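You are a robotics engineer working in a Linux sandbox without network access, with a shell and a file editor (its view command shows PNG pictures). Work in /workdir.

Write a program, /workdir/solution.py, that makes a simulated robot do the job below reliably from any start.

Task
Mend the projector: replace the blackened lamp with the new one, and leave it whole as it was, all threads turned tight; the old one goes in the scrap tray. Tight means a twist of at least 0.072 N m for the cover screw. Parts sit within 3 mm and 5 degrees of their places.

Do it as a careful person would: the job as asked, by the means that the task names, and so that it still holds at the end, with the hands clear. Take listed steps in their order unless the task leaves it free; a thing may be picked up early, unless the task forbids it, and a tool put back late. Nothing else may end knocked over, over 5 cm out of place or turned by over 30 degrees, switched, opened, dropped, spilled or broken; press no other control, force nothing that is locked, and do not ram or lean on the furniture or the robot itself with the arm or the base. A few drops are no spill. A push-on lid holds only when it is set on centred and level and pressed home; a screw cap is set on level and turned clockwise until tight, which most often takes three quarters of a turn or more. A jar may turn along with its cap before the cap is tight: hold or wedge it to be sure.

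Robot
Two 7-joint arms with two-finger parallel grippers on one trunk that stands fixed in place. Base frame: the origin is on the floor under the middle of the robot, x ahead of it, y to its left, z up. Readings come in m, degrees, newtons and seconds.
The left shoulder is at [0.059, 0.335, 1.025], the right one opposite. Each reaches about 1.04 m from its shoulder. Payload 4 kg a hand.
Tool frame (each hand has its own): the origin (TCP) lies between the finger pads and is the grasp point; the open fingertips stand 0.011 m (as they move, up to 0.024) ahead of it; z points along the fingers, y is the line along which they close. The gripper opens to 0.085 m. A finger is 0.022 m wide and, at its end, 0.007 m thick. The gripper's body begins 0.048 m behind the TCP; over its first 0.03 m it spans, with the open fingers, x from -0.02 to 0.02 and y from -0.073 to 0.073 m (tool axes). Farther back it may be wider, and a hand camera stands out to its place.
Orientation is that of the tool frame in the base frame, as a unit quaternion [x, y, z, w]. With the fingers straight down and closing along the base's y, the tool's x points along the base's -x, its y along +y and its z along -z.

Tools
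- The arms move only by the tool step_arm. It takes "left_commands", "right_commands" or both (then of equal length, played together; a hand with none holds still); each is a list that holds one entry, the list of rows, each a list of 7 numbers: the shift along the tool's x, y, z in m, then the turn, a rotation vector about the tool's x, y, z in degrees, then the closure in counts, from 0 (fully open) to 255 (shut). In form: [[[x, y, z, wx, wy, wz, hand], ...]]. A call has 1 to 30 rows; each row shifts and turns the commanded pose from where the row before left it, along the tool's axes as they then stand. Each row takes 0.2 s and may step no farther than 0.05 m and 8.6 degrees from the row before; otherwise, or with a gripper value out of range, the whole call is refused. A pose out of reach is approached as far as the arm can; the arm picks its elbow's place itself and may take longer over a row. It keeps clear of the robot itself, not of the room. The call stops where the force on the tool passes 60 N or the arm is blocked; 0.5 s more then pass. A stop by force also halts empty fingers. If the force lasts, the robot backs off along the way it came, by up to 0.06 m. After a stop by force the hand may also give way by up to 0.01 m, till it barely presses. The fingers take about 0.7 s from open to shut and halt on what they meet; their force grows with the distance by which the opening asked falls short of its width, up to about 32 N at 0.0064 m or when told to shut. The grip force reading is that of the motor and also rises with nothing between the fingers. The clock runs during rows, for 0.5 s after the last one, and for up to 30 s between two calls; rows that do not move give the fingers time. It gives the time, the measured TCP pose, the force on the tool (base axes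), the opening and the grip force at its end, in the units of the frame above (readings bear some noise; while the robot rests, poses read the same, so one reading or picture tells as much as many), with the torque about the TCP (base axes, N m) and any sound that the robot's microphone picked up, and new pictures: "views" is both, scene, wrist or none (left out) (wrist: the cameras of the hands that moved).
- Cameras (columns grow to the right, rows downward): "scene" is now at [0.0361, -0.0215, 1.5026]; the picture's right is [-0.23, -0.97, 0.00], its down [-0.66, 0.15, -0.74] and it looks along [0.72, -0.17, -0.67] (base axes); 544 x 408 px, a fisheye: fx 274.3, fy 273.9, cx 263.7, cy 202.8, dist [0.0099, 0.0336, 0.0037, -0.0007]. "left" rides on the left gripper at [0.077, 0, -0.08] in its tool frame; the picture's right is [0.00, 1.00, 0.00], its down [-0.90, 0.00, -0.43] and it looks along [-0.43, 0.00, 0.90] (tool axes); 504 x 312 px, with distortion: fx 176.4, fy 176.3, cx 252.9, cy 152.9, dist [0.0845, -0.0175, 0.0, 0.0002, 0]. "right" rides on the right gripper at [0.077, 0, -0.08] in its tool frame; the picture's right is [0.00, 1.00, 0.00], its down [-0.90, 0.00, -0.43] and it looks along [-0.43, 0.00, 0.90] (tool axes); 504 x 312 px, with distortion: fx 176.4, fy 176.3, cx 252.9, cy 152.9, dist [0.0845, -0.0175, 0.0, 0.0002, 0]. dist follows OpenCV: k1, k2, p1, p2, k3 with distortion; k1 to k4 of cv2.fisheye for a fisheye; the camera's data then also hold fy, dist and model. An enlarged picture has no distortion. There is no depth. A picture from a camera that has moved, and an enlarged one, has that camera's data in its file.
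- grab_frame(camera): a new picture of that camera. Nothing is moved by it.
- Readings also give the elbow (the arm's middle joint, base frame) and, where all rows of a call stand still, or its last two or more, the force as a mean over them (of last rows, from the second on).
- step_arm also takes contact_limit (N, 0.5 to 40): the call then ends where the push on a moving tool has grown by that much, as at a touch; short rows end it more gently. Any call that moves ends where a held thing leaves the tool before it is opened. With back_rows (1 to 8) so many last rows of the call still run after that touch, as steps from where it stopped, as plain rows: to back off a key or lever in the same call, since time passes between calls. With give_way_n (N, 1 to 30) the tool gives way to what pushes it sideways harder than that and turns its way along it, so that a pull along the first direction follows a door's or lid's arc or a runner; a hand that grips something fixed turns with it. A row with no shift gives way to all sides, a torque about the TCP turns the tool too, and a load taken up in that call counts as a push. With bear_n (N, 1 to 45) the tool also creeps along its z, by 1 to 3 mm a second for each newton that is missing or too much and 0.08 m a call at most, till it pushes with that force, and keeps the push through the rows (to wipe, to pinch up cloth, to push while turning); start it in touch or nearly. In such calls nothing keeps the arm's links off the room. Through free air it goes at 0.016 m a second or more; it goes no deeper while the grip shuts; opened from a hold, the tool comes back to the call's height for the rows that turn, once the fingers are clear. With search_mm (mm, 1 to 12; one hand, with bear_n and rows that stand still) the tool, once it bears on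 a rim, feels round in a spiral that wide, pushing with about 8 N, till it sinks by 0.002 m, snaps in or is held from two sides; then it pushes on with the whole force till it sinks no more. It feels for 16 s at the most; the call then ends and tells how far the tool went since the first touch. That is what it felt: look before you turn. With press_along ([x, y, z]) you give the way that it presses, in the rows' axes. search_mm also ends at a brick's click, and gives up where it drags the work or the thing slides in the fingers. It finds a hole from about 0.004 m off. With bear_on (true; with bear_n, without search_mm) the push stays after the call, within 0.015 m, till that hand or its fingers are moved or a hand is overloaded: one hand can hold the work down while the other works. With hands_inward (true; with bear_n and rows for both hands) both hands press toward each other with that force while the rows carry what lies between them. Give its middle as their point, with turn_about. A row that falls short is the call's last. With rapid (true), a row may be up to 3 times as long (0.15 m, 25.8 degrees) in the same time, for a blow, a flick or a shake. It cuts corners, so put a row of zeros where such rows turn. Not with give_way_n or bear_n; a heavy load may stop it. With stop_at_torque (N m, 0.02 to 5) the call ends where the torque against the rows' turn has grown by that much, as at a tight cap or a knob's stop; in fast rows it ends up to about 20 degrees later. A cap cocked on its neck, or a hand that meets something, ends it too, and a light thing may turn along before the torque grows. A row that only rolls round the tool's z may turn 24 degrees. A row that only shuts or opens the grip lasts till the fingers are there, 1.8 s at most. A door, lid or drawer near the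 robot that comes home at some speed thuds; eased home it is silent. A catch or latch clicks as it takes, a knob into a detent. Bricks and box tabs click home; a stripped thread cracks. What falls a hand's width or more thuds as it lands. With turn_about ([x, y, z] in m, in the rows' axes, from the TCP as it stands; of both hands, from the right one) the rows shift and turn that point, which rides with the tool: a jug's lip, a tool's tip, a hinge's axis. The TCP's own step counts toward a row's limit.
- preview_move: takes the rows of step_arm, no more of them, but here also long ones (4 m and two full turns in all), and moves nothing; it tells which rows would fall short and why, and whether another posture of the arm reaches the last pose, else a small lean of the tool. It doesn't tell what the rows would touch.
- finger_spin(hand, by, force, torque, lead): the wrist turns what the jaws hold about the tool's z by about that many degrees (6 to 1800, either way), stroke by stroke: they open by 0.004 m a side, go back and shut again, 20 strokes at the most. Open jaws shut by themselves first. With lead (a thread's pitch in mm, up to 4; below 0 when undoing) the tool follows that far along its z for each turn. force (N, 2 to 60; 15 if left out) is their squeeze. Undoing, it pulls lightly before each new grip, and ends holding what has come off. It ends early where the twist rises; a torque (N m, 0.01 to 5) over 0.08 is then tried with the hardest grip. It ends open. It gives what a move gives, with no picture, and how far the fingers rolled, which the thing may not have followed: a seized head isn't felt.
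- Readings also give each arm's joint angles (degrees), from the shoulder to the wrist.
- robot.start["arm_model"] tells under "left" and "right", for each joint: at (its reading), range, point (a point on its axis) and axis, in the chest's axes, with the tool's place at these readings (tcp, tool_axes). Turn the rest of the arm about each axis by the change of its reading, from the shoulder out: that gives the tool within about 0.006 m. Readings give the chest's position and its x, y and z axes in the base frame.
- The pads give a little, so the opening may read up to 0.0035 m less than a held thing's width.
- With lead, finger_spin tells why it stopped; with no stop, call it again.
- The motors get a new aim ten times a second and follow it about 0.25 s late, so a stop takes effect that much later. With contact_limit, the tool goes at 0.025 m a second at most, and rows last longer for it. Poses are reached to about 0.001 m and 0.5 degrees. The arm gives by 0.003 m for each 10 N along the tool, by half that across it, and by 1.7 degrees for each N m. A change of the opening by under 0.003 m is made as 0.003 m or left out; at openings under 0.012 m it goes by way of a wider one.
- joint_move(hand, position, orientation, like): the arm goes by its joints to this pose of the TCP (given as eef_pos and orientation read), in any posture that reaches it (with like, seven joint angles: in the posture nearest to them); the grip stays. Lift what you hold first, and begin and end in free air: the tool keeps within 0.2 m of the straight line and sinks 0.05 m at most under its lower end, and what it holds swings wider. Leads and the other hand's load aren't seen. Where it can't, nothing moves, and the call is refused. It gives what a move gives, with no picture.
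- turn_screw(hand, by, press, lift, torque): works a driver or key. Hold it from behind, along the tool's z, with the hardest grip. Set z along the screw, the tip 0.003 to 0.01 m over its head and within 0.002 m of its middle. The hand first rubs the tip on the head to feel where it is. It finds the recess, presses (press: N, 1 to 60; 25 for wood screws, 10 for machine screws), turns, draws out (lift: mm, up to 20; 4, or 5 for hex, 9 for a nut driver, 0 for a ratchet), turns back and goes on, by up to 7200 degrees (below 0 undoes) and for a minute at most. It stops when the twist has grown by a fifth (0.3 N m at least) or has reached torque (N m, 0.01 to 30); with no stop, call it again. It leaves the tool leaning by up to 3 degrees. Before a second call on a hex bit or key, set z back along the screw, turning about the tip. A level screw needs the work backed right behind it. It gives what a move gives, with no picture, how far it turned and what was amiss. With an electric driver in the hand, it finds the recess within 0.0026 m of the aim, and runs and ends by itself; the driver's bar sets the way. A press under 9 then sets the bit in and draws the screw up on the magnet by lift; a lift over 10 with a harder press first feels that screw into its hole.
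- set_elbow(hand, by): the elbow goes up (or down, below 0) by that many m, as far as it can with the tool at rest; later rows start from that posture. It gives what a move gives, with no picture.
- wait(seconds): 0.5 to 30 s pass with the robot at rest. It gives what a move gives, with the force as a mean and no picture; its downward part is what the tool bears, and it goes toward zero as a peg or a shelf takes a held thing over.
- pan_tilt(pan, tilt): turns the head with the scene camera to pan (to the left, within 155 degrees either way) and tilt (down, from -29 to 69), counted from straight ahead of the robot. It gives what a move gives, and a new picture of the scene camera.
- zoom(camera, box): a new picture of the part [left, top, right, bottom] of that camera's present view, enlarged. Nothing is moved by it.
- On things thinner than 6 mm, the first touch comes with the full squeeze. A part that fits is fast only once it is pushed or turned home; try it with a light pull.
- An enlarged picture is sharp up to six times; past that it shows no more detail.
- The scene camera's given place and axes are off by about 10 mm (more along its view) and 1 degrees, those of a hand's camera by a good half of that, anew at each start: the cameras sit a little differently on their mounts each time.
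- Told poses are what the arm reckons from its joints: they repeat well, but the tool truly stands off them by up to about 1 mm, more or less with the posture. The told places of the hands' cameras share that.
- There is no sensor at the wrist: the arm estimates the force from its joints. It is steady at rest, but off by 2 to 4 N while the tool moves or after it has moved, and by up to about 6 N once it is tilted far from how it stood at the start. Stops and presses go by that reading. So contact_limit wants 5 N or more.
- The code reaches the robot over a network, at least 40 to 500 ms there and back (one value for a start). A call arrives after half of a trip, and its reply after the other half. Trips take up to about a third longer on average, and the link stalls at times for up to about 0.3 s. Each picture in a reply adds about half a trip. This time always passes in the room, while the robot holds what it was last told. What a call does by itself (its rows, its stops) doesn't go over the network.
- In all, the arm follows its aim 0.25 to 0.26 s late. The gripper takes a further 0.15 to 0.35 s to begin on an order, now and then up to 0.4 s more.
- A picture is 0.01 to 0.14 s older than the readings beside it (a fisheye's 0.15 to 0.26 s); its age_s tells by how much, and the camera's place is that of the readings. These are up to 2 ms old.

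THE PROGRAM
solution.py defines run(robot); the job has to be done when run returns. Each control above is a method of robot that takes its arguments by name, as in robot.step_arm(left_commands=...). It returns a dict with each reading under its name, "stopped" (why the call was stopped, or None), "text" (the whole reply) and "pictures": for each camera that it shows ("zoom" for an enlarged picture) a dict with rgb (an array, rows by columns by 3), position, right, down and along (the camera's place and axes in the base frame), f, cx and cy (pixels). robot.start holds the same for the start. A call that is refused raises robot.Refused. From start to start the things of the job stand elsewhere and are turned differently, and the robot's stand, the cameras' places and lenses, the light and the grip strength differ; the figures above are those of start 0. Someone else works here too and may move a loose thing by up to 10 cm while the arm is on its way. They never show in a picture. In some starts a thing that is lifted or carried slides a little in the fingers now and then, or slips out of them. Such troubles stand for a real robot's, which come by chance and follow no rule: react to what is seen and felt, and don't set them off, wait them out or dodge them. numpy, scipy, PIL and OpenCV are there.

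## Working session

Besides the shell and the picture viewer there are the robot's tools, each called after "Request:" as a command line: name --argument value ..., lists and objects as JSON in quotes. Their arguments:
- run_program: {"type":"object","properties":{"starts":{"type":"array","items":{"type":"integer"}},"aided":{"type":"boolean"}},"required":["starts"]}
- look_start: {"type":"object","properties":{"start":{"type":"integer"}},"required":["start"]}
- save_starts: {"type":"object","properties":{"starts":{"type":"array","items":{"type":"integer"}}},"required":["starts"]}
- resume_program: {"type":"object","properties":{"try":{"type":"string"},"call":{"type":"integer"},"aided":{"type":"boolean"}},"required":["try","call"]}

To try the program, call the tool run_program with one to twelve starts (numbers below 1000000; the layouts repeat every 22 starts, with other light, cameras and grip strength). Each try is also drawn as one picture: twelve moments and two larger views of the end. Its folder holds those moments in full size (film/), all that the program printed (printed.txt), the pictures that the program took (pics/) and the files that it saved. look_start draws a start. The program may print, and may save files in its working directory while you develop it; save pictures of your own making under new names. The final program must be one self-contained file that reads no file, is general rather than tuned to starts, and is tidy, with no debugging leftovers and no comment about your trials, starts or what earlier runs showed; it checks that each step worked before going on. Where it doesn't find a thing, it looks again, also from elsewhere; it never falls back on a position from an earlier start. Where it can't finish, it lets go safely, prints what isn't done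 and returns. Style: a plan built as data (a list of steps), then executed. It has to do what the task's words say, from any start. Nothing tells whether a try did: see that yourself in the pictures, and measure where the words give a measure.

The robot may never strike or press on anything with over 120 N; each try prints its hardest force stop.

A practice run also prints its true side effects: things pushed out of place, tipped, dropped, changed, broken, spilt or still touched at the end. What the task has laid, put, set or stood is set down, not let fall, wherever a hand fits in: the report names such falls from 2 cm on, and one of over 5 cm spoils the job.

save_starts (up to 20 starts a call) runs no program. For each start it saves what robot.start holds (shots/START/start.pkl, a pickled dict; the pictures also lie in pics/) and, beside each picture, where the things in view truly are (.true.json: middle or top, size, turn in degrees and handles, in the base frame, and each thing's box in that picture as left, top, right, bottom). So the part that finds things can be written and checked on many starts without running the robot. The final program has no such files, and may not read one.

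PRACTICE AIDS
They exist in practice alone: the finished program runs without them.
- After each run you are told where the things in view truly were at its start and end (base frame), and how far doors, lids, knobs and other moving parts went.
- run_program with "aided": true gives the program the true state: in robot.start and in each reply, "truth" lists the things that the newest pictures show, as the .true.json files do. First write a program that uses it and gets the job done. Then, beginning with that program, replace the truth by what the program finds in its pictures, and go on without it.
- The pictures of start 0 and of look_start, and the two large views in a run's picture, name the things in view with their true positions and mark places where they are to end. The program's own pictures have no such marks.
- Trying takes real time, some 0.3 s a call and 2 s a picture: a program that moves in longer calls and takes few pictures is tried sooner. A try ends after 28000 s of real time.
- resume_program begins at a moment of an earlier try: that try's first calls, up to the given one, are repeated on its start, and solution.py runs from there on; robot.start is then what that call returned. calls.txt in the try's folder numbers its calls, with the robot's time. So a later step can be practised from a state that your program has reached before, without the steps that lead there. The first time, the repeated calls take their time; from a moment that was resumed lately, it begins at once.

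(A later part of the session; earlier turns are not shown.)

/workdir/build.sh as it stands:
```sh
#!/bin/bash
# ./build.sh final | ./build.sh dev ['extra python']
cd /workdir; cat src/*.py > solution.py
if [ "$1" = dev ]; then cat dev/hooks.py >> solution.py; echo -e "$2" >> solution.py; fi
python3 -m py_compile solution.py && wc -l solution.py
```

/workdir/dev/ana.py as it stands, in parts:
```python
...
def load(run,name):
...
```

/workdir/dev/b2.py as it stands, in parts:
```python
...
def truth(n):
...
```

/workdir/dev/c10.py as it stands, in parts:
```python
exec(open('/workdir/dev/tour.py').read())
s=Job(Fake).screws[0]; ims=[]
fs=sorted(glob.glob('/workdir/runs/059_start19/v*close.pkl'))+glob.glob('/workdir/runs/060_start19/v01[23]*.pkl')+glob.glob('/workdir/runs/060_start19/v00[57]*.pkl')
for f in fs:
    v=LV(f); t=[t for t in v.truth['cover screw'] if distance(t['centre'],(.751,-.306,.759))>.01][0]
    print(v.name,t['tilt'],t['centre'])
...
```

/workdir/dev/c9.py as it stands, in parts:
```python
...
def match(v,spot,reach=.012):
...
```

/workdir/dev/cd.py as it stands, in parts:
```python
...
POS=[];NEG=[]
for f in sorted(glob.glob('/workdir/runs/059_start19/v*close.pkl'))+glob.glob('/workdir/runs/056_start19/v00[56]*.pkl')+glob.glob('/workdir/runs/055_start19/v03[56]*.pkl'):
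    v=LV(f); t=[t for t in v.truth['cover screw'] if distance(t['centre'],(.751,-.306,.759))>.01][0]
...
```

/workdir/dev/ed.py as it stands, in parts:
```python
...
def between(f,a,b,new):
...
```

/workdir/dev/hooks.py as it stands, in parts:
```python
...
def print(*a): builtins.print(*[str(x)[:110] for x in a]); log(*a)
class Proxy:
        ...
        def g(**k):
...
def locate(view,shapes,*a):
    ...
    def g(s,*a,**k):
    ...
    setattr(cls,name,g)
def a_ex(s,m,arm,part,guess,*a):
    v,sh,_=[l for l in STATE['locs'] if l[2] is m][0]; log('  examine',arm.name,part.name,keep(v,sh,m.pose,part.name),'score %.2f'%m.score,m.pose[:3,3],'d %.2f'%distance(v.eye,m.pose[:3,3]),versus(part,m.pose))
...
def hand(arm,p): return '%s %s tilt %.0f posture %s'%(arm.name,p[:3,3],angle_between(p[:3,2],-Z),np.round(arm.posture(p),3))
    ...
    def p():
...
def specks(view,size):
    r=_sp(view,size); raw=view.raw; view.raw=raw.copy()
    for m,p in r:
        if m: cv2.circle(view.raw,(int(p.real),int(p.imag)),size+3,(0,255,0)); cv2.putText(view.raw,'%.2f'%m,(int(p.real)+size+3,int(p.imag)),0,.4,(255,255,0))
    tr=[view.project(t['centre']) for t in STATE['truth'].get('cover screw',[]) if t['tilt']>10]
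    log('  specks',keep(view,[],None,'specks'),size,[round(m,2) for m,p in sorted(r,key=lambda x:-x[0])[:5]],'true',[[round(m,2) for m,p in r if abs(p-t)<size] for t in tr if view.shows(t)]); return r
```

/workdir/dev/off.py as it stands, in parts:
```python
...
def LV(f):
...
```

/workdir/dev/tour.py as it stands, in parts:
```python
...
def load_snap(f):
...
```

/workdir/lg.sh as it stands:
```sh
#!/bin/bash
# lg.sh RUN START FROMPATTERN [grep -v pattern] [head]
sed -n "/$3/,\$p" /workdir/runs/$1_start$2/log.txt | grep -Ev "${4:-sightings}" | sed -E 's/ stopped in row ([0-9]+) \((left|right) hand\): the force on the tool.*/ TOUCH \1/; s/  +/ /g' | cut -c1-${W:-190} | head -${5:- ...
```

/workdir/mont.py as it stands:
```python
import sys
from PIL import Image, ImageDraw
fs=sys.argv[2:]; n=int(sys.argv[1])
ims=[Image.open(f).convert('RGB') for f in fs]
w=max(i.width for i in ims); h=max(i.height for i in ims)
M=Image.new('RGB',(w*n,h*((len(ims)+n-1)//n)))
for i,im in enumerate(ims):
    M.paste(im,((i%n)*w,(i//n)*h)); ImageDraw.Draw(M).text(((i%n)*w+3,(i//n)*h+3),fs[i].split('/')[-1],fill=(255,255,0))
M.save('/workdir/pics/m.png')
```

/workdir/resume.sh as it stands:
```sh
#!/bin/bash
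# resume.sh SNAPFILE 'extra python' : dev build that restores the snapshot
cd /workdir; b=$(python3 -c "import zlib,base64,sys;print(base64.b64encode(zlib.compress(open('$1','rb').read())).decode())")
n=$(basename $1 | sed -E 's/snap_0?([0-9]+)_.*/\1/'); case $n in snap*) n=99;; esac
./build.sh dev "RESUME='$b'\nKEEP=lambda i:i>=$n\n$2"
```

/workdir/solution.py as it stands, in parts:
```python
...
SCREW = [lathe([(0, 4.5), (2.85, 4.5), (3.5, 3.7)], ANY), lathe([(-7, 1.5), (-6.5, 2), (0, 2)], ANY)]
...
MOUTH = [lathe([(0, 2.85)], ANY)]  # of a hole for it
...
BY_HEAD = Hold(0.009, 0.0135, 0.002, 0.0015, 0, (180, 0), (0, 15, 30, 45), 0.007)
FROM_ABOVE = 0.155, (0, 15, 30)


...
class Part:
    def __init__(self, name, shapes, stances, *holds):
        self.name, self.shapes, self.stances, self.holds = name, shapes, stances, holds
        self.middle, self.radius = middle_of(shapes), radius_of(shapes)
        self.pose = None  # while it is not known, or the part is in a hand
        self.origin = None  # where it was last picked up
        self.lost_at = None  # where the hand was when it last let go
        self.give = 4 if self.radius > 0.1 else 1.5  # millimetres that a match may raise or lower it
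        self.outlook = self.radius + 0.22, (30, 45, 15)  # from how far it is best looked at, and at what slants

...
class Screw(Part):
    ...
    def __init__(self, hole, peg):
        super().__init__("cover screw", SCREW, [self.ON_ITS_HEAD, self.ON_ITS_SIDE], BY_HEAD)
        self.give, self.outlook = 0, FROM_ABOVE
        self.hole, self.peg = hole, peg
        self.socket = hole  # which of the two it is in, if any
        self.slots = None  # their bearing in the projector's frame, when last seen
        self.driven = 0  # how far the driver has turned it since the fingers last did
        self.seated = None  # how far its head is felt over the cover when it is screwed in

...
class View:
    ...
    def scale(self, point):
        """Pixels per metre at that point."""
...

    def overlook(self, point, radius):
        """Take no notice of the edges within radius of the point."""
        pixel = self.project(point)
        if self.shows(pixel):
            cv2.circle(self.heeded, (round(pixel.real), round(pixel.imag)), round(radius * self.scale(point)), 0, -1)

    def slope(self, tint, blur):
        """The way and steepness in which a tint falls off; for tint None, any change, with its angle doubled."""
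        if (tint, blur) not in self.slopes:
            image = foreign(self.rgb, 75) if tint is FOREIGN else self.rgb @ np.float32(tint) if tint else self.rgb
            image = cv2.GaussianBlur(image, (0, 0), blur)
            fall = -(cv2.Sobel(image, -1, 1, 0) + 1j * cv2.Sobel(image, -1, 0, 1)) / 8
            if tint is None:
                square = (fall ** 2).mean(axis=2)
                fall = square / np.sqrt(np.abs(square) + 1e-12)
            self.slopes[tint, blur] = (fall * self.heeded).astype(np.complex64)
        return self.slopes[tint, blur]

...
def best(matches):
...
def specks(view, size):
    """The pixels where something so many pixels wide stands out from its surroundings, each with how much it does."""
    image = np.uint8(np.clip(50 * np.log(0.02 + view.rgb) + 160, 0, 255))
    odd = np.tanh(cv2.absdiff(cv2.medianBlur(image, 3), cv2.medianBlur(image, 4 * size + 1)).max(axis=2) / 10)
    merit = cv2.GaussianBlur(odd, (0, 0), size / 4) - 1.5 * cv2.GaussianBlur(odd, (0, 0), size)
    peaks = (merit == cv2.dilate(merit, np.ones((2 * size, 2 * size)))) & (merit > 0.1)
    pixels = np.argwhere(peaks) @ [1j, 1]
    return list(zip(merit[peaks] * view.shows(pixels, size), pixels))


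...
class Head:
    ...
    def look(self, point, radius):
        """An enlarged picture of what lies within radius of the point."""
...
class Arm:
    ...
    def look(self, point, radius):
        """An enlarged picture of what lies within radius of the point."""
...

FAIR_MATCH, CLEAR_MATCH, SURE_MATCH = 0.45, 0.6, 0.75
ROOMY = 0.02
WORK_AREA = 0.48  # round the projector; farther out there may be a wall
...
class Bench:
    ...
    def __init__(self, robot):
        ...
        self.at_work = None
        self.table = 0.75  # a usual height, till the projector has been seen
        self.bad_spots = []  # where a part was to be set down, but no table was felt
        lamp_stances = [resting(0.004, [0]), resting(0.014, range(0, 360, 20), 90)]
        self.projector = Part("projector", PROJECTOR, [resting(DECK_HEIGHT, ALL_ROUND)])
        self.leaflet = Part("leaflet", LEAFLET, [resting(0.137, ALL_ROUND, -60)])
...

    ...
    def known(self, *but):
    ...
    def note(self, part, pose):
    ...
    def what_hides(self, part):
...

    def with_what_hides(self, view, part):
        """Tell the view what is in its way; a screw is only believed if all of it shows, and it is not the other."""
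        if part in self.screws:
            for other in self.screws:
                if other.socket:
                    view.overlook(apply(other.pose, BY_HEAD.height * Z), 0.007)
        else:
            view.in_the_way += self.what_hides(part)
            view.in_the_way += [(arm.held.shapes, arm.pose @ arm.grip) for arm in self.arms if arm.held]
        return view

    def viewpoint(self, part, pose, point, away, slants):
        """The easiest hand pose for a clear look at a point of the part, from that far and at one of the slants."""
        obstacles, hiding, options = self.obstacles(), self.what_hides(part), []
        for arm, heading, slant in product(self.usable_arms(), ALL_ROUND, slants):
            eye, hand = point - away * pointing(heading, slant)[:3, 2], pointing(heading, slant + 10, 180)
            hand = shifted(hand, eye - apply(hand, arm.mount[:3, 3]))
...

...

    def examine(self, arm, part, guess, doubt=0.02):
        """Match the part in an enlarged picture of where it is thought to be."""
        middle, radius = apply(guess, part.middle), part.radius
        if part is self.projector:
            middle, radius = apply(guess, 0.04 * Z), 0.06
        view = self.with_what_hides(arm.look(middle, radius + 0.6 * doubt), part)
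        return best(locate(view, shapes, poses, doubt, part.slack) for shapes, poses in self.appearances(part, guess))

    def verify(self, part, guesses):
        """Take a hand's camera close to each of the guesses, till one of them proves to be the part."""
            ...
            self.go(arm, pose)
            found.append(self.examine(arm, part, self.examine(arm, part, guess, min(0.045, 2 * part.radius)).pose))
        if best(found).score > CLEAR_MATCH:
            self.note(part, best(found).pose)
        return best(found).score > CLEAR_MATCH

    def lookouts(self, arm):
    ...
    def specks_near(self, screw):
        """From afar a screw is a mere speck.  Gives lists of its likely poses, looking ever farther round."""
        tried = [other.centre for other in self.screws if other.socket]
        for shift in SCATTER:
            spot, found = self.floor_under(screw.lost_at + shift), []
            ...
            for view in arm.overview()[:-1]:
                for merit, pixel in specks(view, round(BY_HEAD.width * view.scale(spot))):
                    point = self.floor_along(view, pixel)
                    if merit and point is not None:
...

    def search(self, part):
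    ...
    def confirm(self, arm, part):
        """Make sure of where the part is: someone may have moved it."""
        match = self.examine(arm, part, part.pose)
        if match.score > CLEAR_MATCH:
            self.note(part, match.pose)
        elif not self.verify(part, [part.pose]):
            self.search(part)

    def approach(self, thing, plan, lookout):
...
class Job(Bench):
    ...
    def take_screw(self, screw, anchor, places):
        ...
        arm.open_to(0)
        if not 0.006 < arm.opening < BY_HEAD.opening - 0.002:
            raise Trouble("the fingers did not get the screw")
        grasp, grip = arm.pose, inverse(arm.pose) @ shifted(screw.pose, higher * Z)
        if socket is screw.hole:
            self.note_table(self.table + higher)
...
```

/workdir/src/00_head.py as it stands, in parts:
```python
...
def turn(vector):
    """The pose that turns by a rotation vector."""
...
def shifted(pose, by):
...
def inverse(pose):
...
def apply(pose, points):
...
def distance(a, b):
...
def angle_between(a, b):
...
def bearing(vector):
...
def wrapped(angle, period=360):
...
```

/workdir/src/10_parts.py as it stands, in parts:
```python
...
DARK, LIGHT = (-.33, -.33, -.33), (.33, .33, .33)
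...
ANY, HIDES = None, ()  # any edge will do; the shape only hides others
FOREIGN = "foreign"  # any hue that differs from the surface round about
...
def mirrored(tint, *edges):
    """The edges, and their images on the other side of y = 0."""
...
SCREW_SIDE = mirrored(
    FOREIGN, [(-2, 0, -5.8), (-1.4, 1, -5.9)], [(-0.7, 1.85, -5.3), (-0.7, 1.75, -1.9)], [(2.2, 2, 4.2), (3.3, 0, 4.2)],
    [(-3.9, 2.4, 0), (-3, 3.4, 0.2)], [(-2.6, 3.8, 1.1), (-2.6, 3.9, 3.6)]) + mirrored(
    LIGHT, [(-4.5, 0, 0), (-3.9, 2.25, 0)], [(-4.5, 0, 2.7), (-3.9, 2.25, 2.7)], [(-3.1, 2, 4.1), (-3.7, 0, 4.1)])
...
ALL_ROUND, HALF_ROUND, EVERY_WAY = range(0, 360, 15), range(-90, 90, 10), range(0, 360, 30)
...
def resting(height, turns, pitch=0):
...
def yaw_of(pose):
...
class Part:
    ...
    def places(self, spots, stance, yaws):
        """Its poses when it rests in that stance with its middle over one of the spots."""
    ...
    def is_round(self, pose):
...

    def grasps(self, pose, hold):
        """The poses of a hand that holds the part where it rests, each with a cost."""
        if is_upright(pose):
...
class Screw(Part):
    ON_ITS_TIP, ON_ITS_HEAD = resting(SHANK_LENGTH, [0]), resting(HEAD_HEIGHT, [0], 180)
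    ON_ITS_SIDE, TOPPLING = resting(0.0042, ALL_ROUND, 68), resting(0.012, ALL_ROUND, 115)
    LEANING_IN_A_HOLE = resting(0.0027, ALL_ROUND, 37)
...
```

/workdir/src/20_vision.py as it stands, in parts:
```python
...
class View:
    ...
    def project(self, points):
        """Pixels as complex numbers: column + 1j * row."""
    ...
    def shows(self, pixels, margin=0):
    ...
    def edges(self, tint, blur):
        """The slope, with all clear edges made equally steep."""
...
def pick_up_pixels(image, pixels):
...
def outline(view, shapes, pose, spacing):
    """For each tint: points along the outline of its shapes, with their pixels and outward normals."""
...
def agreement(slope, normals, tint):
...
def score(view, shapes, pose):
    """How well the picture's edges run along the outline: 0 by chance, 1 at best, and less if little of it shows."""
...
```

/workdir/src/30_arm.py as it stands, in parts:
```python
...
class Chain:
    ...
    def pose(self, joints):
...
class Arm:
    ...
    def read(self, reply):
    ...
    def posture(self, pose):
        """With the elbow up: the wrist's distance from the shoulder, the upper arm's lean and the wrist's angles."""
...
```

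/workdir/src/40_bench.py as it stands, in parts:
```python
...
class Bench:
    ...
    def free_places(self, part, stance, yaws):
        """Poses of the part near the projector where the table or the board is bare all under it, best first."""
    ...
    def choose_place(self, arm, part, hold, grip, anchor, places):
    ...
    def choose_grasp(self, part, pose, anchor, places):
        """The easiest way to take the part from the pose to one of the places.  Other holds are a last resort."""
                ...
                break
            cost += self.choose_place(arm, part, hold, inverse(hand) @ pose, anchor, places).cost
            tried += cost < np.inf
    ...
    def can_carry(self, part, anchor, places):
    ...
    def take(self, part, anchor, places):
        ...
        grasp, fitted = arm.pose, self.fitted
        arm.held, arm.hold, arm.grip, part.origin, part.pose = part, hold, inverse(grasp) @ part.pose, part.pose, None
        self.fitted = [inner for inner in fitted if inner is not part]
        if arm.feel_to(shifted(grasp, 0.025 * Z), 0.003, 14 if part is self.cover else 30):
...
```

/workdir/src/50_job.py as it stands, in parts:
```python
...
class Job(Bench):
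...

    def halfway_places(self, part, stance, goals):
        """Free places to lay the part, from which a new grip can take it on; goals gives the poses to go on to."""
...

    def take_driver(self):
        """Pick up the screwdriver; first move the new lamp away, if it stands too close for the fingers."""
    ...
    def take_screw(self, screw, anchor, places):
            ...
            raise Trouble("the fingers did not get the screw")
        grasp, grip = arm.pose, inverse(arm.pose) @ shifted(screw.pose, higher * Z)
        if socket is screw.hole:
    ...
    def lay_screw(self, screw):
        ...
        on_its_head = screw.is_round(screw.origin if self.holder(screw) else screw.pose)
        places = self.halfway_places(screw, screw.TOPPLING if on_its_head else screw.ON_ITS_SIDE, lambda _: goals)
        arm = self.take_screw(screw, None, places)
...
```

View /workdir/pics/m.png

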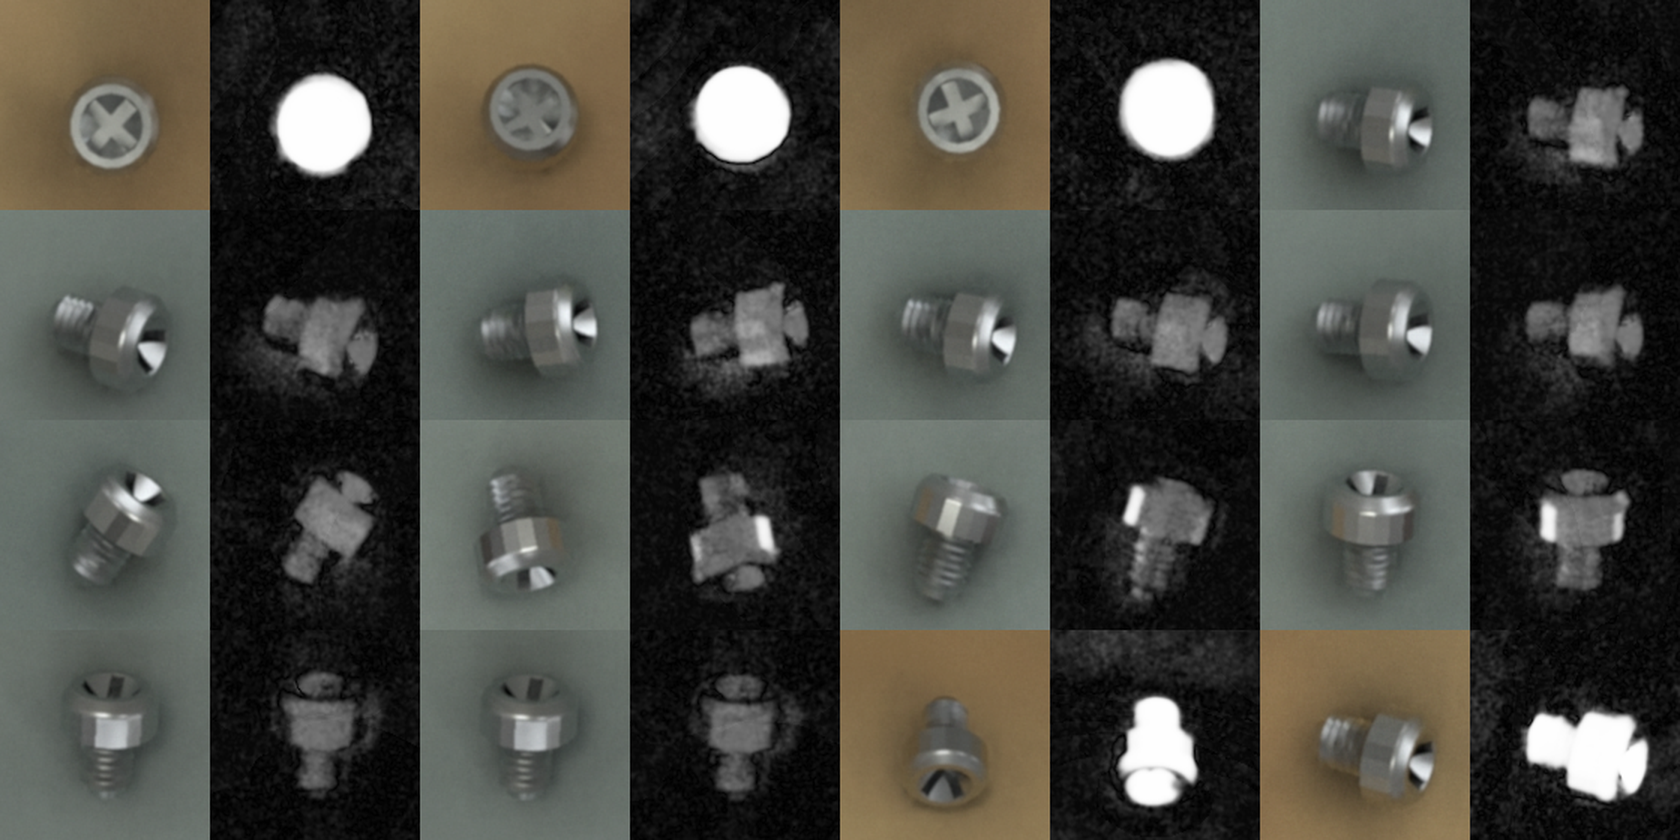

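```bash
cd /workdir; cat > dev/c11.py <<'EOF'
exec(open('/workdir/dev/tour.py').read())
s=Job(Fake).screws[0]
fs=sorted(glob.glob('/workdir/runs/059_start19/v*close.pkl'))+glob.glob('/workdir/runs/060_start19/v01[23]*.pkl')+glob.glob('/workdir/runs/060_start19/v00[57]*.pkl')+glob.glob('/workdir/runs/056_start19/v00[56]*.pkl')+glob.glob('/workdir/runs/055_start19/v03[56]*.pkl')
V=[];Ps=[]
for f in fs:
    v=LV(f); t=[t for t in v.truth['cover screw'] if distance(t['centre'],(.751,-.306,.759))>.01][0]
    if not 60<t['tilt']<75: continue
    fl=.748 if t['centre'][2]>.749 else .74
    m=locate(v,SCREW_SIDE,s.places([[*t['centre'][:2],fl]],s.ON_ITS_SIDE,ALL_ROUND),.006,s.slack); V.append(v); Ps.append(m.pose)
def make(g):
    a=mirrored(FOREIGN,[(-2,0,g[0]),(-1.4,1,g[1])],[(-.7,g[2],-5.3),(-.7,g[3],-1.9)],[(2.2,2,g[4]),(3.3,0,g[5])],[(-3.9,2.4,g[6]),(-3,3.4,g[7])],[(-2.6,g[8],g[9]),(-2.6,g[10],g[11])])
    return a+mirrored(LIGHT,[(-4.5,0,g[12]),(-3.9,2.25,g[13])],[(-4.5,0,g[14]),(-3.9,2.25,g[15])],[(-3.1,2,g[16]),(-3.7,0,g[17])])
g0=[-5.8,-5.9,1.85,1.75,4.2,4.2,0,.2,3.8,1.1,3.9,3.6,0,0,2.7,2.7,4.1,4.1]
sh=make(g0)
print('per edge pair')
for k in range(0,len(sh),2):
    row=[]
    for v,P in zip(V,Ps):
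        t=0;n=0
        for tint,_,px,nn in outline(v,sh[k:k+2],P,3):
            a=agreement(pick_up_pixels(v.edges(tint,1.2),px),nn,tint); t+=a.sum(); n+=len(a)
        row.append(t/max(n,1))
    print(k//2,n,np.round(row,1))
print([round(score(v,sh,P),2) for v,P in zip(V,Ps)])
pickle.dump(([v.name for v in V],Ps),open('/tmp/lying.pkl','wb'))
EOF
python3 dev/c11.py
```

```text
per edge pair
0 6 [ 0.9  1.   1.   1.   1.   0.2  0.6 -0.7  0.8  0.2  0.5  0.9  1.   1.   1. ]
1 14 [0.8 0.9 0.8 0.8 0.9 0.6 0.8 0.9 0.9 0.5 0.5 0.5 0.8 0.9 0.8]
2 9 [1.  1.  1.  1.  1.  0.9 0.7 0.9 1.  0.7 0.9 1.  1.  1.  1. ]
3 6 [0.9 0.9 0.8 0.8 0.8 0.8 0.9 0.9 0.9 0.7 0.8 0.8 0.9 0.9 0.9]
4 10 [0.8 0.9 0.4 0.2 0.8 0.9 1.  0.9 1.  0.8 0.6 0.7 1.  1.  1. ]
5 10 [1.  0.8 1.  1.  0.8 0.8 0.9 0.9 1.  0.9 1.  0.4 1.  1.  1. ]
6 10 [ 1.   1.   1.   0.9  1.   1.   0.7  0.5  0.8  0.1 -0.2  0.9  0.9  0.9  0.9]
7 10 [0.9 0.9 0.9 0.9 0.9 0.9 0.3 0.  0.8 0.9 0.9 1.  0.9 0.9 0.9]
[0.88, 0.9, 0.85, 0.8, 0.87, 0.76, 0.76, 0.64, 0.9, 0.6, 0.61, 0.76, 0.92, 0.92, 0.91]
```

```bash
cd /workdir; cat > dev/c12.py <<'EOF'
exec(open('/workdir/dev/tour.py').read())
s=Job(Fake).screws[0]
names,Ps=pickle.load(open('/tmp/lying.pkl','rb')); V=[LV('/workdir/runs/'+n+'.pkl') for n in names]
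F=[[(-2, 0, -5.8), (-1.4, 1, -5.9)], [(-0.7, 1.85, -5.3), (-0.7, 1.75, -1.9)], [(2.2, 2, 4.2), (3.3, 0, 4.2)],[(-3.9, 2.4, 0), (-3, 3.4, 0.2)], [(-2.6, 3.8, 1.1), (-2.6, 3.9, 3.6)]]
L=[[(-4.5, 0, 0), (-3.9, 2.25, 0)], [(-4.5, 0, 2.7), (-3.9, 2.25, 2.7)], [(-3.1, 2, 4.1), (-3.7, 0, 4.1)]]
T=[[(-2,0,z),(-1.7,1,z)] for z in(-4.5,-3)]
var={'now':mirrored(FOREIGN,*F)+mirrored(LIGHT,*L),'any':mirrored(FOREIGN,*F)+mirrored(ANY,*L),'mix':mirrored(FOREIGN,*F)+mirrored(ANY,*L[1:])+mirrored(LIGHT,L[0]),'mixT':mirrored(FOREIGN,*F)+mirrored(ANY,*L[1:],*T)+mirrored(LIGHT,L[0])}
N=[]
for f in sorted(glob.glob('/workdir/runs/056_start19/v*coverscrew.pkl'))[2:140:3]+sorted(glob.glob('/workdir/runs/060_start19/v*coverscrew.pkl'))[5:]:
    v=LV(f)
    if not any(v.shows(v.project(t['centre'])) for t in v.truth.get('cover screw',[])): N.append(v)
for k,sh in var.items():
    pos=[];err=[]
    for v,P in zip(V,Ps):
        c=apply(P,s.middle); m=locate(v,sh,s.places([[*c[:2],.748 if c[2]>.749 else .74]],s.ON_ITS_SIDE,ALL_ROUND),.01,s.slack); pos.append(round(m.score,2)); err.append(round(wrapped(bearing(m.pose[:3,2])-bearing(P[:3,2]))))
    neg=[]
    for v in N:
        c=apply(v.pose,s.middle); neg.append((round(locate(v,sh,s.places([[*c[:2],c[2]-.004]],s.ON_ITS_SIDE,ALL_ROUND),.01,s.slack).score,2),v.name[1:3]+v.name[12:16]))
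    print(k,pos,err,'\n   ',sorted(neg)[::-1][:8])
EOF
python3 dev/c12.py
```

```text
now [0.88, 0.89, 0.85, 0.75, 0.87, 0.77, 0.75, 0.64, 0.9, 0.61, 0.57, 0.76, 0.92, 0.92, 0.91] [-3, 0, 0, 1, 0, 0, 1, 0, 0, -11, -1, 0, 0, 0, 0] 
    [(0.65, '60v019'), (0.55, '56v057'), (0.52, '56v089'), (0.49, '56v051'), (0.49, '56v026'), (0.48, '56v153'), (0.47, '56v048'), (0.47, '56v045')]
any [0.83, 0.84, 0.8, 0.78, 0.81, 0.69, 0.73, 0.56, 0.83, 0.63, 0.63, 0.79, 0.88, 0.86, 0.87] [-3, 0, 1, -2, 0, 6, 1, 0, 0, -10, -12, -5, 0, -2, 0] 
    [(0.74, '60v019'), (0.62, '56v051'), (0.59, '56v045'), (0.55, '56v086'), (0.55, '56v048'), (0.54, '60v018'), (0.51, '60v030'), (0.51, '56v089')]
mix [0.85, 0.86, 0.81, 0.79, 0.83, 0.71, 0.75, 0.59, 0.84, 0.63, 0.63, 0.73, 0.89, 0.87, 0.87] [0, 0, 3, -2, 0, 11, 1, 0, 0, 0, -1, 0, 0, 0, 0] 
    [(0.75, '60v019'), (0.63, '56v089'), (0.62, '56v051'), (0.52, '56v153'), (0.51, '56v045'), (0.5, '56v048'), (0.49, '56v057'), (0.48, '56v026')]
mixT [0.72, 0.72, 0.69, 0.65, 0.7, 0.61, 0.43, 0.49, 0.42, 0.52, 0.51, 0.63, 0.78, 0.75, 0.76] [-3, -2, 0, -2, 0, 6, 77, 109, 107, -5, -4, -7, -2, 0, -1] 
    [(0.61, '56v048'), (0.59, '56v089'), (0.52, '60v019'), (0.48, '56v175'), (0.47, '56v057'), (0.47, '56v045'), (0.46, '56v114'), (0.44, '56v159')]
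```

```bash
cd /workdir; cat > /tmp/e.py <<'EOF'
import sys; sys.path.insert(0,'/workdir/dev'); from ed import *
between(V,'    def overlook(self, point, radius):','    def slope(self','''    def overlook(self, shapes, pose, margin):
        """Take no notice of what lies on the shapes, or within the margin round them."""
        for shape in shapes:
            pixels = self.project(apply(pose, shape.points))
            if abs(pixels).max() < 5000:
                hull = cv2.convexHull(np.int32([pixels.real, pixels.imag]).T.copy())
                cv2.fillConvexPoly(self.heeded, hull, 0)
                cv2.polylines(self.heeded, [hull], True, 0, 1 + min(int(2 * margin * self.scale(pose[:3, 3])), 99))

''')
sub(V,'''    peaks = (merit == cv2.dilate(merit, np.ones((2 * size, 2 * size)))) & (merit > 0.1)
''','''    peaks = (merit == cv2.dilate(merit, np.ones((2 * size, 2 * size)))) & (merit * view.heeded > 0.1)
''')
between(B,'    def with_what_hides(self, view, part):','    def viewpoint','''    def with_what_hides(self, view, part):
        """Tell the view what is in its way.  A screw is only believed where nothing else might look like one."""
        if part in self.screws:
            for other in self.known(self.projector, self.leaflet, self.tray, self.pegs, *self.fitted):
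                view.overlook(other.shapes, other.pose, 0.002)
            for screw in self.screws:
                for socket in (screw.hole, screw.peg):
                    view.overlook(SCREW[:1] if socket is screw.socket else MOUTH, socket.mouth, 0.0015)
            for pose in self.false_screws:
                view.overlook(SCREW, pose, 0)
        else:
            view.in_the_way += self.what_hides(part)
            view.in_the_way += [(arm.held.shapes, arm.pose @ arm.grip) for arm in self.arms if arm.held]
        return view

''')
sub(B,'''        self.bad_spots = []  # where a part was to be set down, but no table was felt
''','''        self.bad_spots = []  # where a part was to be set down, but no table was felt
        self.false_screws = []  # where a fallen screw seemed to lie, but the fingers found none
''')
sub(B,'''    def examine(self, arm, part, guess, doubt=0.02):
        """Match the part in an enlarged picture of where it is thought to be."""
        middle, radius = apply(guess, part.middle), part.radius
        if part is self.projector:
            middle, radius = apply(guess, 0.04 * Z), 0.06
        view = self.with_what_hides(arm.look(middle, radius + 0.6 * doubt), part)
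''','''    def examine(self, arm, part, guess, roughly=False):
        """Match the part in an enlarged picture of where it is thought to be."""
        middle, radius = apply(guess, part.middle), part.radius
        doubt = min(0.045, 2 * radius) if roughly else min(0.02, radius)
        if part is self.projector:
            middle, radius = apply(guess, 0.04 * Z), 0.06
        view = self.with_what_hides(arm.look(middle, radius + 0.6 * doubt), part)
''')
sub(B,'''self.examine(arm, part, guess, min(0.045, 2 * part.radius)).pose))
        if best(found).score > CLEAR_MATCH:
            self.note(part, best(found).pose)
        return best(found).score > CLEAR_MATCH
''','''self.examine(arm, part, guess, roughly=True).pose))
        return self.believe(part, best(found))
''')
sub(B,'''    def verify(self, part, guesses):''','''    def believe(self, part, match):
        """Note the match if it is good enough, and tell whether it is."""
        if match.score > part.least_match:
            self.note(part, match.pose)
        return match.score > part.least_match

    def verify(self, part, guesses):''')
sub(B,'''        match = self.examine(arm, part, part.pose)
        if match.score > CLEAR_MATCH:
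            self.note(part, match.pose)
        elif not self.verify(part, [part.pose]):
            self.search(part)
''','''        if not (self.believe(part, self.examine(arm, part, part.pose)) or self.verify(part, [part.pose])):
            self.search(part)
''')
sub(B,'''        tried = [other.centre for other in self.screws if other.socket]
''','''        tried = []
''')
sub(B,'''                for merit, pixel in specks(view, round(BY_HEAD.width * view.scale(spot))):
''','''                for merit, pixel in specks(self.with_what_hides(view, screw), round(BY_HEAD.width * view.scale(spot))):
''')
sub(B,'''FAIR_MATCH, CLEAR_MATCH, SURE_MATCH = 0.45, 0.6, 0.75
''','')
sub(P,'''FROM_ABOVE = 0.155, (0, 15, 30)
''','''
FROM_ABOVE = 0.155, (0, 15, 30)  # a camera's distance and its slants
FAIR_MATCH, LIKELY_MATCH, CLEAR_MATCH, SURE_MATCH = 0.45, 0.53, 0.6, 0.75
''')
sub(P,'''        self.outlook = self.radius + 0.22''','''        self.least_match = CLEAR_MATCH
        self.outlook = self.radius + 0.22''')
sub(P,'''self.give, self.outlook = 0, FROM_ABOVE''','''self.give, self.least_match, self.outlook = 0, LIKELY_MATCH, FROM_ABOVE''')
sub(J,'''        if not 0.006 < arm.opening < BY_HEAD.opening - 0.002:
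            raise''','''        if not 0.006 < arm.opening < BY_HEAD.opening - 0.002:
            if not socket and screw.clarity < SURE_MATCH:
                self.false_screws.append(screw.pose)
            raise''')
sub(B,'''        if match.score > part.least_match:
            self.note(part, match.pose)
''','''        if match.score > part.least_match:
            self.note(part, match.pose)
            part.clarity = match.score
''')
sub(P,'''        self.least_match = CLEAR_MATCH
''','''        self.least_match, self.clarity = CLEAR_MATCH, 0  # the score that it needs to be believed, and the last one
''')
EOF
python3 /tmp/e.py
sed -i 's/def a_ex(s,m,arm,part,guess,\*a):/def a_ex(s,m,arm,part,guess,*a,**k):/' dev/hooks.py
sed -i "s/size,\[round(m,2) for m,p in sorted/size,[round(float(m),2) for m,p in sorted/; s/\[\[round(m,2) for m,p in r if abs/[[round(float(m),2) for m,p in r if abs/" dev/hooks.py
./resume.sh runs/053_start19/snap_trouble_c335.pkl 'SEED=1;WHICH=1;DROPS=5;ATTEMPTS=3'; cat dev/x12.py >> solution.py; python3 -m py_compile solution.py
```

```text
2228 solution.py
```

Request:
resume_program --try "053_start19" --call 335 --aided true

```text
start 19: the program ran to its end; ended at 970 s after 128 calls; force stops 0; side effects: none; picture: runs/061_start19/film.png
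truly, at the start (base frame, m): projector middle [0.599, 0.03, 0.81], turned -111.0 degrees; lamp middle [0.824, -0.186, 0.768], turned 0.0 degrees; lamp cover middle [0.577, -0.026, 0.843], turned -111.0 degrees; scrap tray top [0.712, 0.265, 0.744], turned -92.0 degrees
truly, at the end (base frame, m): projector middle [0.598, 0.03, 0.81], turned -112.0 degrees; lamp middle [0.824, -0.186, 0.768], turned 0.0 degrees; lamp cover middle [0.576, -0.025, 0.843], turned -112.0 degrees; cover screw middle [0.752, -0.305, 0.759], turned -17.0 degrees; cover screw middle [0.7, -0.106, 0.745], turned 44.0 degrees; scrap tray top [0.712, 0.265, 0.744], turned -92.0 degrees; projector board middle [0.667, -0.255, 0.75], turned -90.0 degrees; scrap tray middle [0.712, 0.265, 0.752], turned -92.0 degrees; stubby screwdriver middle [0.671, -0.194, 0.764], turned -91.0 degrees
The projector is mended.
Could not back: no hand can take the screw to its place.
```

```bash
cd /workdir; W=200 ./lg.sh 061 19 '.' 'sightings' 90
```

```text
 695 c336 The projector is mended.
 708 c347 specks v001 12 [0.38, 0.26, 0.25, 0.21, 0.19] true [[0.38]]
 708 c347 specks v002 12 [0.37, 0.27, 0.25, 0.21, 0.18] true [[0.37]]
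 708 c347 specks v003 12 [0.25, 0.24, 0.24, 0.18, 0.17] true []
 708 c347 specks v004 12 [0.21, 0.21, 0.19, 0.18, 0.18] true []
 718 c351 examine right cover screw v005 score 0.94 [ 0.7113 -0.3485 0.752 ] d 0.15 tilt 68 axis 177 true [([-0.1, 0.4, -0.7], 69.0, 68)]
 718 c352 examine right cover screw v006 score 0.93 [ 0.7111 -0.3487 0.752 ] d 0.15 tilt 68 axis 178 true [([-0.3, 0.3, -0.7], 69.0, 68)]
 718 c352 plan cover screw cost 7.3 right [ 0.7005 -0.3447 0.7745] tilt 46 posture [ 0.425 50.957 28.304 -156.496]
 730 c356 ELBOW [31.2, 52.9, 43.6, 118.5, 30.8, -33.1, -42.2] [6.4, 45.2, 6.7, 117.6, -8.9, -27.6, 12.6] None
 730 c357 examine right cover screw v007 score 0.74 [ 0.711 -0.3487 0.752 ] d 0.17 tilt 68 axis -178 true [([-0.4, 0.4, -0.7], 69.0, 68)]
 742 c359 JOINT_MOVE [-21.4, 18.7, -16.0, 84.2, 5.7, 77.8, 149.4]
 762 c368 right 26 {'contact_limit': 6} [0.7004, -0.3448, 0.7745] F [-1.3, 2.2, 0.5] T -0.24 w 0.0143 g 0.0 j [6, 51, 8, 112, 1, -29, 6] TOUCH 15
 766 c370 pinched w 0.0087 g 39.1 right [ 0.6895 -0.346 0.7857] tilt 46 posture [ 0.41 48.791 28.53 -160.97 ]
 766 c370 plan pair of pegs cost 2.5 right [ 0.7388 -0.3366 0.7779] tilt 23 posture [ 0.607 57.43 43.682 104.601]
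 777 c372 JOINT_MOVE [-22.6, 19.0, -17.8, 84.1, 6.3, 77.9, 148.7]
 782 c375 examine right pair of pegs v008 score 0.71 [ 0.7511 -0.3261 0.7598] d 0.12 err [-0.9 1.1 -0.2] yaw -90.1/-90.0
 782 c376 mouth v009 score 0.97 off [ 0.2 -0.5 0. ] true []
 794 c382 right 19 {'contact_limit': 6} [0.7399, -0.3359, 0.7804] F [-0.3, -2.0, 1.3] T 0.15 w 0.0087 g 39.1 j [7, 57, -1, 70, 30, 44, 104] TOUCH 13
 794 c382 screw at [[0.5, -0.2, 2.5]] tilt 0.3
 800 c387 examine right pair of pegs v010 score 0.80 [ 0.7514 -0.3277 0.7598] d 0.12 err [-0.6 -0.5 -0.2] yaw -90.7/-90.0
 800 c388 head v011 score 0.69 off [0.7 1.2 0. ] true [([0.2, 0.1, 1.0], 163.0, 0)]
 800 c388 DROP 0
 800 c388 plan pair of pegs cost 2.8 right [ 0.752 -0.3488 0.7861] tilt 20 posture [ 0.651 61.792 56.927 80.864]
 809 c392 examine right pair of pegs v012 score 0.69 [ 0.7508 -0.3265 0.7598] d 0.16 err [-1.2 0.7 -0.2] yaw -90.1/-90.0
 809 c393 head v013 score 0.96 off [0.4 0.2 0. ] true [([0.8, -0.1, 1.0], 163.0, 0)]
 822 c400 right 26 {'contact_limit': 6} [0.7523, -0.3485, 0.786] F [-0.5, 0.7, 2.1] T 0.08 w 0.014 g 0.1 j [-15, 63, -13, 56, -9, 56, 75] TOUCH 15
 826 c402 pinched w 0.0087 g 38.6 right [ 0.7523 -0.3487 0.7978] tilt 20 posture [ 0.653 61.167 58.664 81.096]
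 832 c405 right 1 {} [0.6617, -0.1325, 0.9902] F [1.5, -0.7, 2.7] T 0.16 w 0.0255 g 0.1 j [4, 38, -13, 67, -7, 62, 50] heard: thud
 835 c406 DROPPED at [ 0.6606 -0.1635 0.9611]
 842 c415 specks v014 12 [0.35, 0.24, 0.23, 0.23, 0.21] true [[0.18]]
 842 c415 specks v015 12 [0.32, 0.27, 0.24, 0.18, 0.16] true [[0.18]]
 842 c415 specks v016 12 [0.23, 0.22, 0.21, 0.2, 0.2] true []
 842 c415 specks v017 12 [0.33, 0.27, 0.24, 0.21, 0.21] true []
 852 c419 examine right cover screw v018 score 0.38 [ 0.5754 -0.082 0.8875] d 0.15 tilt 68 axis -106 true [([-124.2, 25.6, 141.8], 44.0, 180)]
 852 c420 examine right cover screw v019 score 0.44 [ 0.5816 -0.0782 0.8055] d 0.24 tilt 180 axis 0 true [([-118.4, 27.8, 62.2], 44.0, 180)]
 860 c424 examine right cover screw v020 score 0.34 [ 0.7917 -0.3867 0.7548] d 0.15 tilt 0 axis 0 true [([91.7, -280.7, 8.0], 44.0, 180)]
 860 c425 examine right cover screw v021 score 0.34 [ 0.7926 -0.3872 0.752 ] d 0.16 tilt 68 axis 36 true [([91.3, -282.2, 6.3], 44.0, 180)]
 867 c429 examine right cover screw v022 score 0.26 [ 0.7529 -0.31 0.764 ] d 0.15 tilt 68 axis -32 true [([-0.5, -4.1, 4.3], -17.0, 0), ([51.5, -203.1, 18.3], 44.0, 180)]
 867 c430 examine right cover screw v023 score 0.23 [ 0.7491 -0.3089 0.764 ] d 0.15 tilt 68 axis -135 true [([-1.8, -2.8, 4.3], -17.0, 0), ([50.2, -201.8, 18.3], 44.0, 180)]
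 875 c434 examine right cover screw v024 score 0.42 [ 0.5403 -0.1233 0.752 ] d 0.15 tilt 68 axis 61 true [([-160.5, -18.7, 6.3], 44.0, 180)]
 875 c435 examine right cover screw v025 score 0.40 [ 0.5402 -0.1221 0.752 ] d 0.15 tilt 68 axis -151 true [([-158.4, -15.3, 6.3], 44.0, 180)]
 883 c439 examine right cover screw v026 score 0.30 [ 0.7491 -0.3553 0.764 ] d 0.16 tilt 68 axis 76 true [([48.7, -250.9, 18.3], 44.0, 180)]
 883 c440 examine right cover screw v027 score 0.33 [ 0.752 -0.361 0.764] d 0.16 tilt 68 axis -133 true [([53.1, -253.8, 18.3], 44.0, 180)]
 892 c444 examine right cover screw v028 score 0.37 [ 0.5393 -0.0719 0.744 ] d 0.15 tilt 68 axis 69 true [([-161.3, 32.6, -1.7], 44.0, 180)]
 892 c445 examine right cover screw v029 score 0.38 [ 0.5417 -0.0778 0.8062] d 0.09 tilt 68 axis 160 true [([-156.8, 27.7, 60.5], 44.0, 180)]
 900 c449 examine right cover screw v030 score 0.29 [ 0.6446 -0.0215 0.744 ] d 0.15 tilt 68 axis 4 true [([-57.0, 84.3, -1.7], 44.0, 180)]
 900 c450 examine right cover screw v031 score 0.33 [ 0.645 -0.0211 0.744 ] d 0.15 tilt 68 axis -4 true [([-56.6, 85.0, -1.7], 44.0, 180)]
 909 c454 examine right cover screw v032 score 0.84 [ 0.7 -0.1054 0.7433] d 0.16 tilt 180 axis 0 true [([0.0, 0.6, 0.0], 44.0, 180)]
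 909 c455 examine right cover screw v033 score 0.89 [ 0.7001 -0.1062 0.7433] d 0.15 tilt 180 axis 0 true [([0.1, -0.2, 0.0], 44.0, 180)]
 917 c459 spots v034 192 [(0.57, 0.44), (0.61, 0.46), (0.57, 0.48), (0.64, 0.48), (0.68, 0.49), (0.61, 0.5), (0.72, 0.49), (0.57, 0.4), (0.62, -0.31), (0.6, -0.44), (0.56, -0.44), (0.59, -0.34), (0.64
 917 c459 TROUBLE no hand can take the screw to its place ['move_screw', 'lay_screw', 'take_screw', 'ap', 'approach', 'p', 'plan', 'cheapest']
 942 c461 spots v035 192 [(0.57, 0.44), (0.61, 0.46), (0.57, 0.48), (0.64, 0.48), (0.68, 0.49), (0.6, 0.5), (0.72, 0.49), (0.57, 0.4), (0.62, -0.31), (0.6, -0.44), (0.56, -0.44), (0.59, -0.34), (0.64,
 942 c461 TROUBLE no hand can take the screw to its place ['move_screw', 'lay_screw', 'take_screw', 'ap', 'approach', 'p', 'plan', 'cheapest']
 969 c463 spots v036 192 [(0.57, 0.44), (0.61, 0.46), (0.57, 0.48), (0.64, 0.48), (0.68, 0.49), (0.6, 0.5), (0.72, 0.49), (0.57, 0.4), (0.62, -0.31), (0.6, -0.44), (0.56, -0.44), (0.59, -0.34), (0.64,
 969 c463 TROUBLE no hand can take the screw to its place ['move_screw', 'lay_screw', 'take_screw', 'ap', 'approach', 'p', 'plan', 'cheapest']
 969 c463 Could not back: no hand can take the screw to its place.
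 969 c463 FAILED
 969 c463 END real 271
```

```bash
cd /workdir/runs/061_start19; python3 ../../mont.py 3 v014_specks.jpg v015_specks.jpg v033_coverscrew.jpg v016_specks.jpg v017_specks.jpg v018_coverscrew.jpg
```

```text
(no output)
```

View /workdir/pics/m.png

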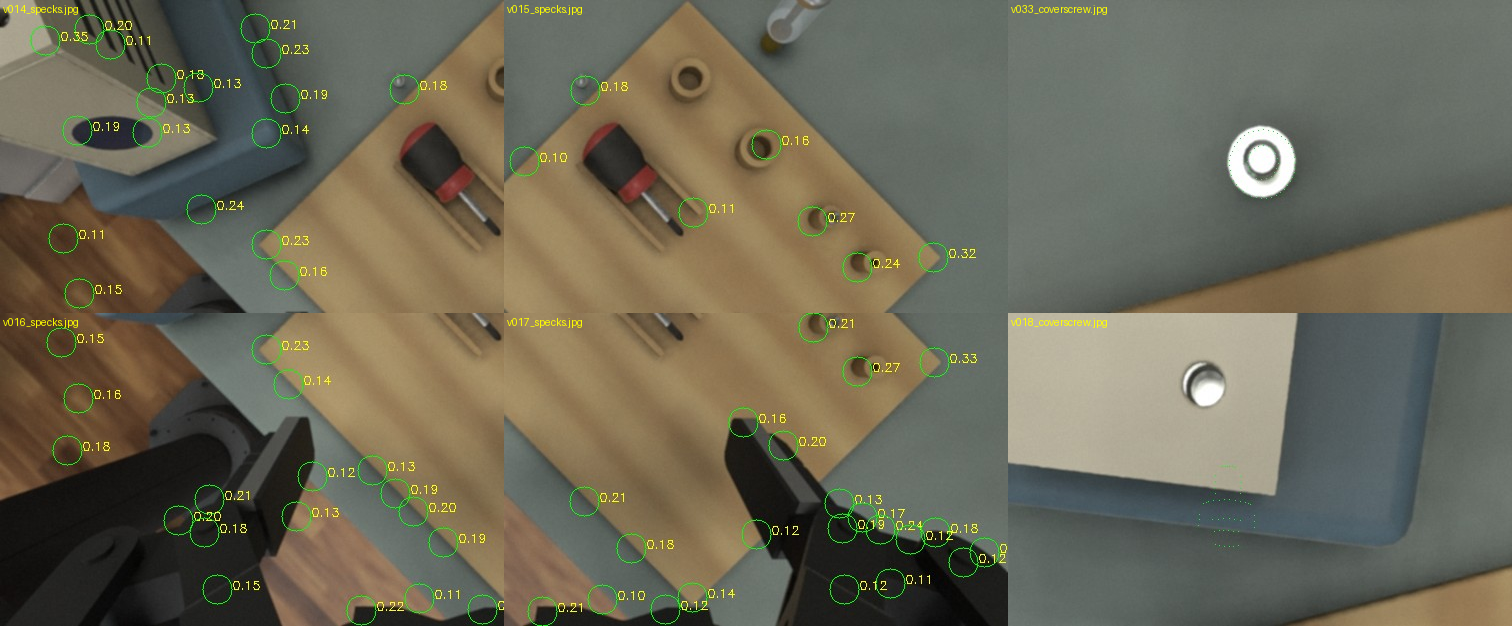

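```bash
cd /workdir; cat > /tmp/e.py <<'EOF'
import sys; sys.path.insert(0,'/workdir/dev'); from ed import *
between(J,'    def halfway_places(self, part, stance, goals):','    def take_driver','''    def halfway_places(self, part, stance, goals, let_go_in=None):
        """Free places to lay the part, from which a new grip can take it on; goals gives the poses to go on to.
        It may be let go in another stance, from which it topples into the first."""
        change = inverse(stance.pose) @ (let_go_in or stance).pose
        onward = [(self.choose_grasp(part, place, None, goals(place)).cost, place @ change)
                  for place in self.free_places(part, stance, EVERY_WAY)]
        for most in (2, 4, 8, 16):
            places = [place for cost, place in onward if cost < most]
            if self.can_carry(part, None, places):
                break
        return places

''')
sub(J,'''self.halfway_places(screw, screw.TOPPLING if on_its_head else screw.ON_ITS_SIDE, lambda _: goals)''','''self.halfway_places(screw, screw.ON_ITS_SIDE, lambda _: goals, screw.TOPPLING if on_its_head else None)''')
sub(P,'resting(0.012, ALL_ROUND, 115)','resting(0.012, ALL_ROUND, 105)')
EOF
python3 /tmp/e.py; cat > dev/c13.py <<'EOF'
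exec(open('/workdir/dev/tour.py').read())
f=sorted(glob.glob('/workdir/runs/061_start19/snap_trouble*'))[0]; job=load_snap(f); s=job.screws[1]; print(f,s.pose)
spots=[(0.57, 0.44), (0.61, 0.46), (0.57, 0.48), (0.64, 0.48), (0.68, 0.49), (0.61, 0.5), (0.72, 0.49), (0.57, 0.4), (0.62, -0.31), (0.6, -0.44), (0.56, -0.44), (0.59, -0.34)]
job.free_places=lambda part,st,yaws: part.places([[*p,job.table] for p in spots],st,yaws)
goals=[job.pegs.pose @ place for place in s.peg.places]
t=time.time(); pl=job.halfway_places(s,s.ON_ITS_SIDE,lambda _:goals,s.TOPPLING); print(len(pl),time.time()-t)
o=job.choose_grasp(s,s.pose,None,pl); print(o.cost,o.arm and o.arm.name,time.time()-t)
print(angle_between(o.pose[:3,2],-Z),o.arm.posture(o.pose)); g=inverse(o.pose)@s.pose; p=job.choose_place(o.arm,s,BY_HEAD,g,None,pl); h=p.pose@inverse(g); print(p.cost,p.pose[:3,3],angle_between(h[:3,2],-Z),o.arm.posture(h),h[:3,1])
EOF
python3 dev/c13.py
```

```text
/workdir/runs/061_start19/snap_trouble_c459.pkl [[-1.      0.      0.      0.7001]
 [ 0.      1.      0.     -0.1062]
 [-0.      0.     -1.      0.7433]
 [ 0.      0.      0.      1.    ]]
45 21.569904088974
inf None 22.10873794555664Traceback (most recent call last):
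  File "/workdir/dev/c13.py", line 8, in <module>
    print(angle_between(o.pose[:3,2],-Z),o.arm.posture(o.pose)); g=inverse(o.pose)@s.pose; p=job.choose_place(o.arm,s,BY_HEAD,g,None,pl); h=p.pose@inverse(g); print(p.cost,p.pose[:3,3],angle_between(h[:3,2],-Z),o.arm.posture(h),h[:3,1])
                        ~~~~~~^^^^^^
TypeError: 'NoneType' object is not subscriptable
```

```bash
cd /workdir; cat > /tmp/e.py <<'EOF'
import sys; sys.path.insert(0,'/workdir/dev'); from ed import *
sub(P,'''    def grasps(self, pose, hold):
        """The poses of a hand''','''    def grip_in(self, hand, pose):
        """Its pose in the frame of a hand that takes it.  What is round counts as turned like the hand."""
        return inverse(hand) @ pose @ turn(self.is_round(pose) * yaw_of(inverse(pose) @ hand) * Z)

    def grasps(self, pose, hold):
        """The poses of a hand''')
sub(B,'self.choose_place(arm, part, hold, inverse(hand) @ pose, anchor, places).cost','self.choose_place(arm, part, hold, part.grip_in(hand, pose), anchor, places).cost')
sub(B,'''        arm.held, arm.hold, arm.grip, part.origin, part.pose = part, hold, inverse(grasp) @ part.pose, part.pose, None
''','''        arm.held, arm.hold, arm.grip = part, hold, part.grip_in(grasp, part.pose)
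        part.origin, part.pose = part.pose, None
''')
sub(J,'grasp, grip = arm.pose, inverse(arm.pose) @ shifted(screw.pose, higher * Z)','grasp, grip = arm.pose, screw.grip_in(arm.pose, shifted(screw.pose, higher * Z))')
EOF
python3 /tmp/e.py; sed -i 's/g=inverse(o.pose)@s.pose/g=s.grip_in(o.pose,s.pose)/' dev/c13.py; python3 dev/c13.py
```

```text
/workdir/runs/061_start19/snap_trouble_c459.pkl [[-1.      0.      0.      0.7001]
 [ 0.      1.      0.     -0.1062]
 [-0.      0.     -1.      0.7433]
 [ 0.      0.      0.      1.    ]]
41 20.479076385498047
3.8485522248509123 right 20.982237339019775
45.00000000011462 Posture(reach=np.float64(0.5836195491876048), lean=np.float64(62.60178492199131), bend=np.float64(48.925972177009506), twist=np.float64(122.13305142277324))
0.05912076800341452 [ 0.6208 -0.3086  0.7518] 30.000000000198483 Posture(reach=np.float64(0.49118371881615264), lean=np.float64(49.53623917529554), bend=np.float64(36.94943952381938), twist=np.float64(-60.716473468200526)) [-0.866  0.5    0.   ]
```

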